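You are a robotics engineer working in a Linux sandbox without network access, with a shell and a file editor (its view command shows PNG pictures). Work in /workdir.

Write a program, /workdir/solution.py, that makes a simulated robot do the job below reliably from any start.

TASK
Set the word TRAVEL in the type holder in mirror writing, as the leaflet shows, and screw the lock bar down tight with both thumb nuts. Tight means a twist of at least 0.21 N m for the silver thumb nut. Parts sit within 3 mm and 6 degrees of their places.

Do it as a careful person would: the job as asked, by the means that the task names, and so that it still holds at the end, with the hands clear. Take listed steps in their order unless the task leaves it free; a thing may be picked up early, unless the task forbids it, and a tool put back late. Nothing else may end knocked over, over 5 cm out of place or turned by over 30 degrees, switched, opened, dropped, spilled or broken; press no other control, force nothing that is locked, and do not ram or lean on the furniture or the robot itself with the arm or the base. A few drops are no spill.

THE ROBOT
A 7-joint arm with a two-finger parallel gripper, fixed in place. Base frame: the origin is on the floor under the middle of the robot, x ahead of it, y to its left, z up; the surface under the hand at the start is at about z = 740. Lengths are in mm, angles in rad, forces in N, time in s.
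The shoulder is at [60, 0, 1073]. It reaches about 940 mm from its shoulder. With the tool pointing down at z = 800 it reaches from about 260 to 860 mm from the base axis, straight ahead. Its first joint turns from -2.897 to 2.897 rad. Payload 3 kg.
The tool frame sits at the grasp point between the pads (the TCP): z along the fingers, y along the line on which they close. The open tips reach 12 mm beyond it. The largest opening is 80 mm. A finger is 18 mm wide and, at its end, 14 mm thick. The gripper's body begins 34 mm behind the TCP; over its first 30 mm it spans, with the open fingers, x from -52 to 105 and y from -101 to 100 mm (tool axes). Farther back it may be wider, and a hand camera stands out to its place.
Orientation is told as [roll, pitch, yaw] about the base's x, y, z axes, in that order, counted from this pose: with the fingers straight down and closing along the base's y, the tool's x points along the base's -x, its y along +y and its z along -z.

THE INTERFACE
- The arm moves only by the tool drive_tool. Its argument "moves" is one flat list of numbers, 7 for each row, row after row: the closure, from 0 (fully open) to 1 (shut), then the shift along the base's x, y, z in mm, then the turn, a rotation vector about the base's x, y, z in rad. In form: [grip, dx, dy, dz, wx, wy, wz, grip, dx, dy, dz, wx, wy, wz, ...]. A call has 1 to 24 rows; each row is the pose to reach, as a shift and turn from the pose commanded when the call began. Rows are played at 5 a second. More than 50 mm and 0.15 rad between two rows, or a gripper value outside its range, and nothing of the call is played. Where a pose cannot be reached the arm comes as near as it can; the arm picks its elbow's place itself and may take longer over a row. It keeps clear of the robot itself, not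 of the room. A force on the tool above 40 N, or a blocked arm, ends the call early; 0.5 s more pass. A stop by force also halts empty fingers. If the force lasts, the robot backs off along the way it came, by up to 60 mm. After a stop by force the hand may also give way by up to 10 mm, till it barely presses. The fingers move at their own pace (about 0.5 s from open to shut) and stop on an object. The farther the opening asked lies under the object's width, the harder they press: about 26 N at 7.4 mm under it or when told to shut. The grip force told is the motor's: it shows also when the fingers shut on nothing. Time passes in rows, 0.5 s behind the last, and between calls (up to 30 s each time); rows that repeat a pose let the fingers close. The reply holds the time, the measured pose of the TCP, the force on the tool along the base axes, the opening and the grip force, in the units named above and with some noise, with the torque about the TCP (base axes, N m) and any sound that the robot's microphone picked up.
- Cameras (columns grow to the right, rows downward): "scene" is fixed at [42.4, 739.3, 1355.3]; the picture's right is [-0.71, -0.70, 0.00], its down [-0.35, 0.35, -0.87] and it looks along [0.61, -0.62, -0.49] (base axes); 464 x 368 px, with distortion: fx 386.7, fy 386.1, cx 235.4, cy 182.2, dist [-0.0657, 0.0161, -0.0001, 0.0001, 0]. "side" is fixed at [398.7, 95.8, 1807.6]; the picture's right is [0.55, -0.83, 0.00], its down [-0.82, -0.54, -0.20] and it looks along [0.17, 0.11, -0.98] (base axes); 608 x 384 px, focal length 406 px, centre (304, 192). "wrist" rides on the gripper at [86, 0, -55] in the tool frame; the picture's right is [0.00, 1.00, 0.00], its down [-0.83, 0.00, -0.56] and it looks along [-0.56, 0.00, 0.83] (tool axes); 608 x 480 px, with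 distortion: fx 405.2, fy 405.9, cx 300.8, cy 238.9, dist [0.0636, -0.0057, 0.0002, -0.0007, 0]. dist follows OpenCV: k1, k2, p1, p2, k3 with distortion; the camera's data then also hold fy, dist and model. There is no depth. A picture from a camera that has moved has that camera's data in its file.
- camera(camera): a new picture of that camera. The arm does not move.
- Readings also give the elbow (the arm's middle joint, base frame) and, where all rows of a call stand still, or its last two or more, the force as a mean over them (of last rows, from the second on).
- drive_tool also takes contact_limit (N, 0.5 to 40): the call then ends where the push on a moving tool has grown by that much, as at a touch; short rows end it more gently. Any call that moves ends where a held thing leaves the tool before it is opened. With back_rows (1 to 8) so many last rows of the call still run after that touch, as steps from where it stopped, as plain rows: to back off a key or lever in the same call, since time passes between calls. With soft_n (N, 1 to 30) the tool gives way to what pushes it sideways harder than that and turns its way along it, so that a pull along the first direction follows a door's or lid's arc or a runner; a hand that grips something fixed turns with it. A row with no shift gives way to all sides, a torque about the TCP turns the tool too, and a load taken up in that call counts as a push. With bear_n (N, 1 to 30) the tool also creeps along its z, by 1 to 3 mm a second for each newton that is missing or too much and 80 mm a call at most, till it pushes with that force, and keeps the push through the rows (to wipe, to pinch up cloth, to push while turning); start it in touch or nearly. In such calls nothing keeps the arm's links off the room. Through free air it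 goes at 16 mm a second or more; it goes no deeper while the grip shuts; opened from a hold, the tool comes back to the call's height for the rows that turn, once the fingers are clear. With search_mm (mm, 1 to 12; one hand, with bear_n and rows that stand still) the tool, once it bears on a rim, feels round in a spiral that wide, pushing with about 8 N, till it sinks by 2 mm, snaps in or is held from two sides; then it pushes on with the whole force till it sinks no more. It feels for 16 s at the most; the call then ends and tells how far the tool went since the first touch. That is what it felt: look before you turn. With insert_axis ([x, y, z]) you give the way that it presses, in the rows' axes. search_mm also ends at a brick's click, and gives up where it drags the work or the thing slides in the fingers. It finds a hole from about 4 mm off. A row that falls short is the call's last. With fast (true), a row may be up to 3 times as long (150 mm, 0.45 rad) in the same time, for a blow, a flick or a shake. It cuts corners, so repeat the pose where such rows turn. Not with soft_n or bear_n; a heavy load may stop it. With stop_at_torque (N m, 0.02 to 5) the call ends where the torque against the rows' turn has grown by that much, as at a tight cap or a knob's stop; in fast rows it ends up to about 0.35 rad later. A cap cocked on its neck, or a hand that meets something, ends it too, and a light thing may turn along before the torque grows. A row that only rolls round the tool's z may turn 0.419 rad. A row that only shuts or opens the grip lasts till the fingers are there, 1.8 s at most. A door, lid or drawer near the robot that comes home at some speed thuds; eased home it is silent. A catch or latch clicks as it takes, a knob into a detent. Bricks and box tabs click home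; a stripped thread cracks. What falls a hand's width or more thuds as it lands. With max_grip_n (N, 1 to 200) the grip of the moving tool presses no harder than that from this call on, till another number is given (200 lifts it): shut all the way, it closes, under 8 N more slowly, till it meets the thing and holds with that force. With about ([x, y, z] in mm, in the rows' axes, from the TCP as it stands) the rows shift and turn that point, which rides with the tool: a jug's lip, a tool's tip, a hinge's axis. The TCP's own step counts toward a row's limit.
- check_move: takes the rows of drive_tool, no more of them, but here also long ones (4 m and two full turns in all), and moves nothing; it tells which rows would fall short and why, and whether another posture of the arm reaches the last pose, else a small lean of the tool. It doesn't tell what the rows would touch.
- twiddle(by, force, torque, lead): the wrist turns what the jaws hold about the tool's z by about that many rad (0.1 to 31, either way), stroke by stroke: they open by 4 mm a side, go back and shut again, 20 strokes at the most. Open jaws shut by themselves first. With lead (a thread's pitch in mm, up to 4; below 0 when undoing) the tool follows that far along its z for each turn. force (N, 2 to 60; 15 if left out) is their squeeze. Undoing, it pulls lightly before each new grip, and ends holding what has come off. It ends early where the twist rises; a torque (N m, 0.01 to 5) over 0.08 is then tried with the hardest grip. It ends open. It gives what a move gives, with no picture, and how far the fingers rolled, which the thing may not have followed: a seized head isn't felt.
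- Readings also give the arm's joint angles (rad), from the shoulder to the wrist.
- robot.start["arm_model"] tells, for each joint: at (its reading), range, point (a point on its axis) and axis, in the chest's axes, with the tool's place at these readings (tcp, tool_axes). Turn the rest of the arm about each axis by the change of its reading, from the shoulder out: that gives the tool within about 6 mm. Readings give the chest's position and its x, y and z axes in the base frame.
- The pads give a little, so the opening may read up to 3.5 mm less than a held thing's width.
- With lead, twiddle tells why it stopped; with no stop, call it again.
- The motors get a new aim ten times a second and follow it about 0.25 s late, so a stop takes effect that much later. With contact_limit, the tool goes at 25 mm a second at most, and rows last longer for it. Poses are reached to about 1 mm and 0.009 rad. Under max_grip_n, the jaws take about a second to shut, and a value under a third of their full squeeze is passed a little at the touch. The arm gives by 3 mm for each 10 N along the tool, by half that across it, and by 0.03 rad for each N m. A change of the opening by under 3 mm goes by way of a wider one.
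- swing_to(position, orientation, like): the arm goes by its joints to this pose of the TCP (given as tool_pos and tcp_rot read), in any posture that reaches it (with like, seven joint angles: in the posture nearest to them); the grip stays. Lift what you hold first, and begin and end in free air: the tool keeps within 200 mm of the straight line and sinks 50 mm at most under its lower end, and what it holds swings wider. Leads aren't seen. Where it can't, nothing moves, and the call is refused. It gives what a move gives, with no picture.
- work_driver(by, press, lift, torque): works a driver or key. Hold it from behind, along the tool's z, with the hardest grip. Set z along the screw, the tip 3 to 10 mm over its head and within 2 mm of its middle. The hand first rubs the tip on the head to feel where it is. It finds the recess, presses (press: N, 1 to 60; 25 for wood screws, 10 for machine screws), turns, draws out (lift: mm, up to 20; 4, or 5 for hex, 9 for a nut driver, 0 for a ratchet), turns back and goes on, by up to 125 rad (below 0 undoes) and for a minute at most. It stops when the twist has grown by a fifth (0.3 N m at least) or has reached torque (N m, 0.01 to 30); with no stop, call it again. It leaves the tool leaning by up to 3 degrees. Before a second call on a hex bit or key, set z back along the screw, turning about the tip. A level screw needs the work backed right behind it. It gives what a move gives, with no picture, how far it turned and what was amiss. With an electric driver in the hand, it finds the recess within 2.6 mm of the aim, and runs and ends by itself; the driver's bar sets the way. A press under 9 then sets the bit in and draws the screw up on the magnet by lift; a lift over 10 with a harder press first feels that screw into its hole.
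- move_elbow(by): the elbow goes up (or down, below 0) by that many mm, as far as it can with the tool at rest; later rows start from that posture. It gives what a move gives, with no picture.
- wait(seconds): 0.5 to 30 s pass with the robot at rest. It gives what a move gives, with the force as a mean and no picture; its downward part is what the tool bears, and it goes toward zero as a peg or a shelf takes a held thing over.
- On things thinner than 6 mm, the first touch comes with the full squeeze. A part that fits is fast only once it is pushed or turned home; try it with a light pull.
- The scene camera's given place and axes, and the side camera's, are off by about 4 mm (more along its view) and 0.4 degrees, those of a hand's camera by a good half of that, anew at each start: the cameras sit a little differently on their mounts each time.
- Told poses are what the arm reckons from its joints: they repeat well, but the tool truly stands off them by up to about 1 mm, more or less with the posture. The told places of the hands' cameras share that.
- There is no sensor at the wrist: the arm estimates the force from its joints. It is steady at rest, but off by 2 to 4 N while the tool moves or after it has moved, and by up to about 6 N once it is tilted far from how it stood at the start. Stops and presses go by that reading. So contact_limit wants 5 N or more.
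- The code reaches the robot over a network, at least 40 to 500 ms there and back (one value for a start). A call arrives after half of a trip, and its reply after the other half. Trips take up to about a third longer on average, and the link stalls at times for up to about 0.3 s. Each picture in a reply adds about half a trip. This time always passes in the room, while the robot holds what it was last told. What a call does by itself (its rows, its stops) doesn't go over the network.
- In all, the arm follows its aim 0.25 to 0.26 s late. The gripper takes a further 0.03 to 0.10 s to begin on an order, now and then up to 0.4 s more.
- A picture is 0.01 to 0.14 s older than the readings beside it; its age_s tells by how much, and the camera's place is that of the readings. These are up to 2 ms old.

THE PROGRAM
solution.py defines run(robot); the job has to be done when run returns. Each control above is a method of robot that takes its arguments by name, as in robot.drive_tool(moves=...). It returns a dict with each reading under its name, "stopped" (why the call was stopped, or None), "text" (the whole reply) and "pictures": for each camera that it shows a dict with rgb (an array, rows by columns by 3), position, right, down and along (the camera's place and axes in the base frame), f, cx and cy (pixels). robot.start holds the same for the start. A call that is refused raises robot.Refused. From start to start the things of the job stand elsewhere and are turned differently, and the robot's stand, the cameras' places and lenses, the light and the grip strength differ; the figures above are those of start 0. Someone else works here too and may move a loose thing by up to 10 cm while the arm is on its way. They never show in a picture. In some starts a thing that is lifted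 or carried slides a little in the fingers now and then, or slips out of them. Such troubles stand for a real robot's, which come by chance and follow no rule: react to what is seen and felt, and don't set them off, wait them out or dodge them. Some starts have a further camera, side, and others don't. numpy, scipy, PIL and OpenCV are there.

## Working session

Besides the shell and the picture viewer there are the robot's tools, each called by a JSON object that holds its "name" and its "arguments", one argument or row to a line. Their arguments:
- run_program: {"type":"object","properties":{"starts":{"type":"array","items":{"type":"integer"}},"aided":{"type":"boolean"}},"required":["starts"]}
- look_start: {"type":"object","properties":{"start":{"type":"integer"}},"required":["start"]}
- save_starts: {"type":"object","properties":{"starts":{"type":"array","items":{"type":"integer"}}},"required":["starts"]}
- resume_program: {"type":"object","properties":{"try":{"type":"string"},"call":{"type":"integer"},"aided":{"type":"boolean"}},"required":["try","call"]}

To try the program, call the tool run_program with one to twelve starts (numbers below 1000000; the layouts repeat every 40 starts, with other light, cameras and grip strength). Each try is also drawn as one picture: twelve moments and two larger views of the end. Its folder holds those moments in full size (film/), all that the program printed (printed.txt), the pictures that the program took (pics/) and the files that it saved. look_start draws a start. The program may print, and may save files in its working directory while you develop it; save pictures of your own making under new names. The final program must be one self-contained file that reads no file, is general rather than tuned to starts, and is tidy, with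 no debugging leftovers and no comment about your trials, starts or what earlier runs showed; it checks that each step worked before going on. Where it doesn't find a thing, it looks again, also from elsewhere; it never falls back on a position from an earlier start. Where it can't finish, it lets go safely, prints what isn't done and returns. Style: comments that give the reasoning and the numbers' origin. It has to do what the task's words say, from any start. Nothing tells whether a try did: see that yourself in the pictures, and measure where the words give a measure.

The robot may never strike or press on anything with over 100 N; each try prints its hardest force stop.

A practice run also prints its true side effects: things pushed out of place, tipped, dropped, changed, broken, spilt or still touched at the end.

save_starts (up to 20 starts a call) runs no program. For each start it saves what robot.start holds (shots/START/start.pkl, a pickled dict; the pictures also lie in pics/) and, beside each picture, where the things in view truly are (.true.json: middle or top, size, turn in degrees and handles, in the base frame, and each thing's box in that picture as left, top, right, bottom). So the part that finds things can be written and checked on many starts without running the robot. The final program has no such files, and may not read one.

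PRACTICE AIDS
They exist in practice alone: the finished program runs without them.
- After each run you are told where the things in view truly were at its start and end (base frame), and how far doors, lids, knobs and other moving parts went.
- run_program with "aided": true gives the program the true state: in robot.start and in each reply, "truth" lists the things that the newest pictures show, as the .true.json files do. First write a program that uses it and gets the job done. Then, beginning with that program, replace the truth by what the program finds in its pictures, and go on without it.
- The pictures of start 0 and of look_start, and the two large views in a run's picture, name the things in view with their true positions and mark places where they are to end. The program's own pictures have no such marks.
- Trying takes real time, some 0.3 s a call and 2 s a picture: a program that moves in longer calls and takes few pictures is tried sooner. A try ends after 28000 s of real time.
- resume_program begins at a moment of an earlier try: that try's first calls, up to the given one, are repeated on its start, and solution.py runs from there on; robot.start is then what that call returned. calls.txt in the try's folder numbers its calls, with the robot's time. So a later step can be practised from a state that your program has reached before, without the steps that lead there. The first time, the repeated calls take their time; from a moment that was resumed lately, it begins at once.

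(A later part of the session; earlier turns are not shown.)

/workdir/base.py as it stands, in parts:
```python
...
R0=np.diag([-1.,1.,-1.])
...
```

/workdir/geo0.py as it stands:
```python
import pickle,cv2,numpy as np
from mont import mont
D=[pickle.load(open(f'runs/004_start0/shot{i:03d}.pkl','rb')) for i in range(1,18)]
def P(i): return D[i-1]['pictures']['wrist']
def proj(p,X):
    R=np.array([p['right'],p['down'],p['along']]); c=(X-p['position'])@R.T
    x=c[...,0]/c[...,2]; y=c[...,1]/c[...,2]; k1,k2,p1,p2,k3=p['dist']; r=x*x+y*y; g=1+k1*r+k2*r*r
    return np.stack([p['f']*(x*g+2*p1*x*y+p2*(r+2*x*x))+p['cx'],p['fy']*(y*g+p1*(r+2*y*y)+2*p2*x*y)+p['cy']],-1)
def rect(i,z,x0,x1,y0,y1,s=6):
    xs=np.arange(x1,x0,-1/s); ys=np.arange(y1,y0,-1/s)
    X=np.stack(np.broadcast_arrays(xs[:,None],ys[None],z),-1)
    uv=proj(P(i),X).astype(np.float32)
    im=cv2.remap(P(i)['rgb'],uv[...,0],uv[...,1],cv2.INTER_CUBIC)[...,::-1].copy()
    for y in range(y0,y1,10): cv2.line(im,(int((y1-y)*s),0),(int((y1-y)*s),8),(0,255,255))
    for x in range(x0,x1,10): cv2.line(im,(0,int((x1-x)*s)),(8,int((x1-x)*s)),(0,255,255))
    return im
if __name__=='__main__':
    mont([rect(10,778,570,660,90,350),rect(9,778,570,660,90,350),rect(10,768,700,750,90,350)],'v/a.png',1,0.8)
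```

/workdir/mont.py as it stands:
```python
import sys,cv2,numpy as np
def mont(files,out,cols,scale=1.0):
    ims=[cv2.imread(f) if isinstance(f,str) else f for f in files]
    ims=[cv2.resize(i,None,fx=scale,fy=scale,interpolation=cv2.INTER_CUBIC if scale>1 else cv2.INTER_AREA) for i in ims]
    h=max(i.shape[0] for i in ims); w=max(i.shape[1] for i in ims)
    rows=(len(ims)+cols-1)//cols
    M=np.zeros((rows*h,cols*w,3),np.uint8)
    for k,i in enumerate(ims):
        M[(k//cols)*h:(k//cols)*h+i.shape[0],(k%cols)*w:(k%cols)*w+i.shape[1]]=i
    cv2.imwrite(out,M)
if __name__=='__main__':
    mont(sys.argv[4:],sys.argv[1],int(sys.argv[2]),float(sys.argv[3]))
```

{"name": "run_program", "arguments": {
  "starts": [0]
}}

```text
start 0: the program ran to its end; ended at 80 s after 60 calls; force stops 0; side effects: none; picture: runs/005_start0/film.png
truly, at the start (base frame, mm): brass letter v type middle [478.0, 125.0, 750.0], turned 176.0 degrees; brass letter e type middle [794.0, 444.0, 769.0], turned -8.0 degrees; brass letter t type middle [710.0, 503.0, 769.0], turned -132.0 degrees; brass letter a type middle [792.0, 250.0, 769.0], turned -177.0 degrees; brass letter l type middle [710.0, -46.0, 769.0], turned -63.0 degrees; brass letter r type middle [754.0, 71.0, 769.0], turned -175.0 degrees; lock bar middle [725.0, 220.0, 765.0], turned -90.0 degrees; silver thumb nut middle [716.0, 372.0, 757.0], turned 150.0 degrees; silver thumb nut middle [786.0, -2.0, 757.0], turned -173.0 degrees; pink t-shirt middle [438.0, -475.0, 763.0], its own corners (two of the hem, then the upper outer ends) [[494.0, -523.0, 775.0], [342.0, -525.0, 742.0], [424.0, -379.0, 741.0], [513.0, -506.0, 767.0]], the middle of its top edge [504.0, -520.0, 742.0],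 25% lying open
truly, at the end (base frame, mm): brass letter v type middle [478.0, 125.0, 750.0], turned 176.0 degrees; brass letter e type middle [794.0, 444.0, 769.0], turned -8.0 degrees; brass letter t type middle [710.0, 503.0, 769.0], turned -132.0 degrees; brass letter a type middle [792.0, 250.0, 769.0], turned -177.0 degrees; brass letter l type middle [710.0, -46.0, 769.0], turned -63.0 degrees; brass letter r type middle [754.0, 71.0, 769.0], turned -175.0 degrees; lock bar middle [725.0, 220.0, 765.0], turned -90.0 degrees; silver thumb nut middle [716.0, 372.0, 757.0], turned 150.0 degrees; silver thumb nut middle [786.0, -2.0, 757.0], turned -173.0 degrees; type holder middle [615.0, 220.0, 776.0], turned -90.0 degrees; green project board middle [655.0, 220.0, 751.0], turned -90.0 degrees; brass letter k type middle [585.0, 470.0, 769.0], turned -90.0 degrees; brass letter f type middle [655.0, 30.0, 769.0], turned -90.0 degrees; journal title leaflet middle [917.0, 186.0, 873.0], turned -90.0 degrees
 1.0, 0.0], [0.0, 0.0, 1.0]]
time: 20.6
tool_pos: [275.5, 504.7, 1087.3]
tcp_rot: [-0.519, 0.002, -2.363]
ft_force: [1.0, 0.4, 1.3]
mean force: [0.94, 0.18, 1.11]
torque: [-0.17, 0.12, -0.02]
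gripper_width: 16.4
grasp_force: 0.1
joint angles: [0.972, -0.066, 0.063, 2.169, 0.616, 0.99, -3.218]
elbow: [89.9, 53.0, 1394.0]
chest position: [-0.1, 0.1, 1072.9]
chest axes: [[1.0, 0.0, 0.0], [0.0, 1.0, 0.0], [0.0, 0.0, 1.0]]
0 80.0 0.1
0.25 60.1 0.0
0.5 40.2 0.0
0.625 30.0 0.0
0.8 16.0 0.1
1.0 0.0 20.8
0 [-0.2 -0.9 -0.4] [ 0.004 -0.005 -0.003] [-0.6, -0.4, -2.2] 40.8
1 [ 0.4  0.6 -0.3] [-0.005  0.004 -0.001] [-0.5, -0.2, -1.9] 41.6
2 [-0.2  0.2  1.1] [-0.005  0.002 -0.001] [-1.3, -0.4, -2.2] 42.6
3 [-0.6  0.1 -0.2] [ 0.001 -0.004  0.008] [-1.8, -0.6, -3.3] 43.5
4 [ 1.   0.1 -0.2] [ 0.007  0.004 -0.001] [-0.9, -1.5, -3.1] 44.3
down [ 0.1  0.2 -3.9] [0.004, 0.002, 1.571] [-0.3, -1.8, 0.3] None
down [ 0.3 -0.1 -7.7] [0.004, 0.002, 1.571] [-0.6, -2.0, 1.0] None
down [  0.3  -0.2 -11.6] [0.004, 0.002, 1.571] [0.6, -1.5, 1.3] None
down [  0.4  -0.2 -16.2] [0.004, 0.002, 1.571] [1.2, -1.0, 1.0] None
wait [  0.4  -0.2 -16. ] [0.004, 0.002, 1.571] [1.3, -1.4, 0.6]
0 [ 0.4 -0.3  0.1] [-0.002  0.002 -0.001] [0.5, 0.1, -1.3] 54.1
1 [-0.3  0.4  0. ] [-0.002  0.    -0.001] [0.3, 0.6, -1.4] 55.0
2 [ 0.6 -0.6  0.2] [ 0.     0.    -0.001] [1.3, -0.9, -1.3] 55.9
3 [-0.3  0.1  0.1] [-0.002  0.    -0.001] [1.6, -0.3, -1.6] 56.8
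4 [-0.3  0.   0.2] [ 0.     0.    -0.001] [1.6, -0.7, -1.5] 57.7
down [ 0.4  0.  -2.9] [0.005, 0.005, 1.562] [0.7, -1.3, 0.7] None
down [ 0.4 -0.1 -7.3] [0.005, 0.005, 1.564] [0.5, -1.3, 0.1] None
down [  0.2  -0.3 -11.1] [0.005, 0.005, 1.562] [-0.2, -0.5, 0.3] None
down [  0.3  -0.1 -15. ] [0.005, 0.005, 1.562] [-0.7, -1.3, -0.9] None
wait [  0.3  -0.1 -15. ] [0.005, 0.005, 1.562] [-1.2, -1.2, -1.1]
0 [-0.6 -0.1  0.2] [ 0.005 -0.007  0.001] [-0.3, -0.2, -1.5] 67.9
1 [0.8 0.5 0.4] [-0.004  0.003  0.001] [-0.5, 0.0, -0.8] 68.9
2 [ 0.3 -0.3  0.4] [-0.004  0.002  0.001] [-1.2, -1.5, -0.7] 69.8
3 [ 0.2 -0.4 -0.6] [ 0.003 -0.004  0.001] [-0.7, -0.5, -1.0] 70.7
4 [-0.4  0.4  0.6] [ 0.003 -0.005  0.001] [-0.3, -0.2, -0.5] 71.6
down [-0.1  0.6 -3. ] [-0.009, 0.003, 1.569] [0.4, -2.1, -0.6] None
down [-0.1  0.2 -6.9] [-0.009, 0.003, 1.569] [0.1, -1.9, -0.3] None
down [ -0.4   0.3 -11.1] [-0.009, 0.003, 1.569] [0.3, -1.2, -0.8] None
down [ -0.4   0.3 -15.9] [-0.009, 0.003, 1.569] [-0.4, -1.2, 0.3] None
wait [ -0.4   0.3 -15.8] [-0.009, 0.003, 1.569] [-0.7, -1.4, -0.1]
```

```bash
cd /workdir; R=$(ls -d runs/* | tail -1); tail -36 $R/printed.txt; cat > h.py <<E
import pickle,cv2,numpy as np
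from mont import mont
from geo0 import proj
from base import *
D=[pickle.load(open(f'$R/shot{i:03d}.pkl','rb')) for i in range(1,11)]
out=[]
for i,ax in zip(range(4),(0,1,1,0)):
    d=D[i]; p=np.array(d['last']['tool_pos']); R=Rot.from_euler('xyz',d['last']['tcp_rot']).as_matrix()@R0
    s=2.5; u=np.arange(-140,140,1/s); v=np.arange(-200,30,1/s)
    X=p+u[None,:,None]*R[:,ax]+v[:,None,None]*R[:,2]
    uv=proj(d['pictures']['scene'],X).astype(np.float32)
    im=cv2.remap(d['pictures']['scene']['rgb'],uv[...,0],uv[...,1],cv2.INTER_CUBIC)[...,::-1].copy()
    for a in range(-140,140,20):
        for b in range(-200,30,20): cv2.circle(im,(int((a+140)*s),int((b+200)*s)),2 if a*b==0 else 1,(0,0,255),-1)
    out.append(im)
mont(out,'v/a.png',2)
mont([d['pictures']['wrist']['rgb'][::-1,::-1,::-1][:160] for d in D[4:]],'v/b.png',2)
E
python3 h.py
```

```text
0 80.0 0.1
0.25 60.1 0.0
0.5 40.2 0.0
0.625 30.0 0.0
0.8 16.0 0.1
1.0 0.0 20.8
0 [-0.2 -0.9 -0.4] [ 0.004 -0.005 -0.003] [-0.6, -0.4, -2.2] 40.8
1 [ 0.4  0.6 -0.3] [-0.005  0.004 -0.001] [-0.5, -0.2, -1.9] 41.6
2 [-0.2  0.2  1.1] [-0.005  0.002 -0.001] [-1.3, -0.4, -2.2] 42.6
3 [-0.6  0.1 -0.2] [ 0.001 -0.004  0.008] [-1.8, -0.6, -3.3] 43.5
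4 [ 1.   0.1 -0.2] [ 0.007  0.004 -0.001] [-0.9, -1.5, -3.1] 44.3
down [ 0.1  0.2 -3.9] [0.004, 0.002, 1.571] [-0.3, -1.8, 0.3] None
down [ 0.3 -0.1 -7.7] [0.004, 0.002, 1.571] [-0.6, -2.0, 1.0] None
down [  0.3  -0.2 -11.6] [0.004, 0.002, 1.571] [0.6, -1.5, 1.3] None
down [  0.4  -0.2 -16.2] [0.004, 0.002, 1.571] [1.2, -1.0, 1.0] None
wait [  0.4  -0.2 -16. ] [0.004, 0.002, 1.571] [1.3, -1.4, 0.6]
0 [ 0.4 -0.3  0.1] [-0.002  0.002 -0.001] [0.5, 0.1, -1.3] 54.1
1 [-0.3  0.4  0. ] [-0.002  0.    -0.001] [0.3, 0.6, -1.4] 55.0
2 [ 0.6 -0.6  0.2] [ 0.     0.    -0.001] [1.3, -0.9, -1.3] 55.9
3 [-0.3  0.1  0.1] [-0.002  0.    -0.001] [1.6, -0.3, -1.6] 56.8
4 [-0.3  0.   0.2] [ 0.     0.    -0.001] [1.6, -0.7, -1.5] 57.7
down [ 0.4  0.  -2.9] [0.005, 0.005, 1.562] [0.7, -1.3, 0.7] None
down [ 0.4 -0.1 -7.3] [0.005, 0.005, 1.564] [0.5, -1.3, 0.1] None
down [  0.2  -0.3 -11.1] [0.005, 0.005, 1.562] [-0.2, -0.5, 0.3] None
down [  0.3  -0.1 -15. ] [0.005, 0.005, 1.562] [-0.7, -1.3, -0.9] None
wait [  0.3  -0.1 -15. ] [0.005, 0.005, 1.562] [-1.2, -1.2, -1.1]
0 [-0.6 -0.1  0.2] [ 0.005 -0.007  0.001] [-0.3, -0.2, -1.5] 67.9
1 [0.8 0.5 0.4] [-0.004  0.003  0.001] [-0.5, 0.0, -0.8] 68.9
2 [ 0.3 -0.3  0.4] [-0.004  0.002  0.001] [-1.2, -1.5, -0.7] 69.8
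3 [ 0.2 -0.4 -0.6] [ 0.003 -0.004  0.001] [-0.7, -0.5, -1.0] 70.7
4 [-0.4  0.4  0.6] [ 0.003 -0.005  0.001] [-0.3, -0.2, -0.5] 71.6
down [-0.1  0.6 -3. ] [-0.009, 0.003, 1.569] [0.4, -2.1, -0.6] None
down [-0.1  0.2 -6.9] [-0.009, 0.003, 1.569] [0.1, -1.9, -0.3] None
down [ -0.4   0.3 -11.1] [-0.009, 0.003, 1.569] [0.3, -1.2, -0.8] None
down [ -0.4   0.3 -15.9] [-0.009, 0.003, 1.569] [-0.4, -1.2, 0.3] None
wait [ -0.4   0.3 -15.8] [-0.009, 0.003, 1.569] [-0.7, -1.4, -0.1]
```

View /workdir/v/a.png

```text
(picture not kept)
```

View /workdir/v/b.png

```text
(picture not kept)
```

```bash
cd /workdir
mkdir -p src; cat > src/a_core.py <<'E'
"""Set TRAVEL in the type holder, lay the lock bar on and tighten both thumb nuts.

The program keeps a box model of the bench and fits it to the edges in the hand camera's
pictures. Every part is measured just before it is gripped, again in the fingers and once more
where it was put. A part that cannot go to its place from where it lies (on its side, leaning,
hemmed in) is first set down on a free spot and gripped anew.

Lengths are in mm, angles in rad. Poses are 4 x 4 matrices in the base frame. The frames of
board, holder, bar and types have x to the right and y away as seen from the holder's front,
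and their origin in the middle of the underside.
"""
import itertools

import cv2
import numpy as np
from scipy.spatial.transform import Rotation

DEG = np.pi / 180
X, Y, Z = np.eye(3)


class Trouble(Exception):
    """A step did not go as planned; the caller looks again and tries anew."""


# ---------------------------------------------------------------- poses

def turn(vector):
    return cv2.Rodrigues(np.asarray(vector, float))[0]


def turn_vector(matrix):
    return Rotation.from_matrix(matrix).as_rotvec()


def pose(rotation=None, position=(0, 0, 0)):
    T = np.eye(4)
    if rotation is not None:
        T[:3, :3] = rotation
    T[:3, 3] = position
    return T


def inverse(T):
    return pose(T[:3, :3].T, -T[:3, 3] @ T[:3, :3])


def apply(T, points):
    return np.asarray(points, float) @ T[:3, :3].T + T[:3, 3]


def local(T, points):
    return (np.asarray(points, float) - T[:3, 3]) @ T[:3, :3]


def shifted(T, by):
    return pose(T[:3, :3], T[:3, 3] + by)


def nudged(T, step):
    """T after a shift (step[:3]) and a turn (step[3:]), both in its own axes."""
    return T @ pose(turn(step[3:]), step[:3])


def offset(A, B):
    """The step that nudges A into B."""
    D = inverse(A) @ B
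    return np.r_[D[:3, 3], turn_vector(D[:3, :3])]


def apart(A, B):
    """Distance and angle between two poses."""
    step = offset(A, B)
    return norm(step[:3]), norm(step[3:])


def heading(T):
    return np.arctan2(T[1, 0], T[0, 0])


def tilt(T):
    return np.arccos(np.clip(T[2, 2], -1, 1))


def norm(v):
    return np.linalg.norm(v, axis=-1)


def unit(v):
    return v / np.maximum(norm(v), 1e-9)[..., None]


def wrapped(angle, around=0.0):
    return (angle - around + np.pi) % (2 * np.pi) - np.pi + around


def swing(a, b):
    """Rotation vector of the shortest turn from direction a to direction b."""
    axis = np.cross(a, b)
    return unit(axis) * np.arctan2(norm(axis), a @ b)


def grid(xs, ys, z):
    """Points on a level plane, as rows of y by columns of x."""
    return np.stack(np.broadcast_arrays(np.asarray(xs)[None], np.asarray(ys)[:, None], z), -1)
E
cat > src/t_survey.py <<'E'
import pickle
DOWN=np.diag([-1.,1.,-1.])
def run(robot):
    st={'d':robot.start}
    def cur():
        d=st['d']; return pose(Rotation.from_euler('xyz',d['tcp_rot']).as_matrix()@DOWN,d['tool_pos'])
    def go(T,g=0):
        A=cur(); dp=T[:3,3]-A[:3,3]; w=turn_vector(T[:3,:3]@A[:3,:3].T)
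        n=int(max(1,np.ceil(norm(dp)/45),np.ceil(norm(w)/0.14)))
        st['d']=robot.drive_tool(moves=[float(x) for i in range(1,n+1) for x in (g,*(dp*i/n),*(w*i/n))])
        if st['d']['stopped']: print(st['d']['stopped'])
    out=[]
    def pic(tag):
        d=robot.camera(camera='wrist'); out.append((tag,d['pictures']['wrist'],st['d'],d['truth']))
    bar=[t for t in robot.start['truth'] if t['name']=='lock bar'][0]
    B=pose(turn(Z*bar['yaw']*DEG),[*bar['centre'][:2],750])@pose(None,[0,-70,0])
    H=B@pose(None,[0,-40,0]); yaw0=heading(B)+np.pi/2
    cam=np.array([86,0,-55.]); along=np.array([-.5626,0,.8267])
    def look(target,dist,yaw,lean=0):
        R=turn(Z*yaw)@turn(Y*lean)@DOWN
        return pose(R,target-R@(cam+dist*along))
    T=look(apply(H,[0,0,28]),300,yaw0); A=cur(); go(pose(A[:3,:3],(A[:3,3]+T[:3,3])/2)); go(T); pic('over')
    for dy,lean in ((-1.4,0),(0,0.45),(1.57,0),(0,-0.1)):
        go(look(apply(H,[0,0,28]),185,yaw0+dy,lean)); pic('cal')
    for u,v in [(-285,-110),(-95,-110),(95,-110),(285,-110),(285,80),(95,80),(-95,80),(-285,80)]:
        t=apply(B,[u,v,10]); az=np.arctan2(t[1],t[0]-60)
        for lean in (0.15,0.1,0,-.1,-.2,-.3,-.4):
            T=look(t,270,az,lean); W=apply(T,[88,0,-207])
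            if norm(W-[60,0,1073])<690: break
        go(T); pic('survey')
    for t in out[-1][3]:
        if ('letter' in t['name'] or 'nut' in t['name']):
            c=np.array(t['centre']); az=np.arctan2(c[1],c[0]-60)
            for da in ((0,) if t['tilt']<3 else (-0.6,0.6)):
                for lean in (0,-.1,-.2,-.3):
                    T=look(c,185,az+da,lean); W=apply(T,[0,0,-207])-88*np.array([np.cos(az),np.sin(az),0])
                    if norm(W-[60,0,1073])<700: break
                T[:3,3]-=B[:3,1]*max(0,local(B,T[:3,3])[1]-110)
                go(T); pic('close '+t['name'])
    pickle.dump(out,open('views.pkl','wb'))
E
cat src/a_core.py src/t_survey.py > solution.py
cat > bd.py <<'E'
exec(open('src/a_core.py').read())
import pickle,json,glob
from mont import mont
def proj(p,X):
    R=np.array([p['right'],p['down'],p['along']]); c=(X-p['position'])@R.T
    z=np.maximum(c[...,2],1);x=c[...,0]/z; y=c[...,1]/z; k1,k2,p1,p2,k3=p.get('dist',np.zeros(5)); r=np.minimum(x*x+y*y,1.5); g=1+k1*r+k2*r*r
    return np.stack([p['f']*(x*g+2*p1*x*y+p2*(r+2*x*x))+p['cx'],p.get('fy',p['f'])*(y*g+p1*(r+2*y*y)+2*p2*x*y)+p['cy']],-1)
out=[]
for s in range(0,40,2):
    d=pickle.load(open(f'shots/{s}/start.pkl','rb'))
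    bar=[t for t in json.load(open(f'shots/{s}/pics/000_scene.true.json'))['things'] if t['name']=='lock bar'][0]
    B=pose(turn(Z*bar['yaw']*DEG),[*bar['centre'][:2],750])@pose(None,[0,-70,0])
    G=apply(B,grid(np.arange(-700,700,4),np.arange(400,-500,-4),0))
    p=d['pictures']['scene']; uv=proj(p,G).astype('f4')
    out.append(cv2.remap(p['rgb'],uv[...,0],uv[...,1],1)[...,::-1])
mont(out,'v/a.png',4)
E
python3 bd.py; grep -c "'side'" summ.txt
```

```text
40
```

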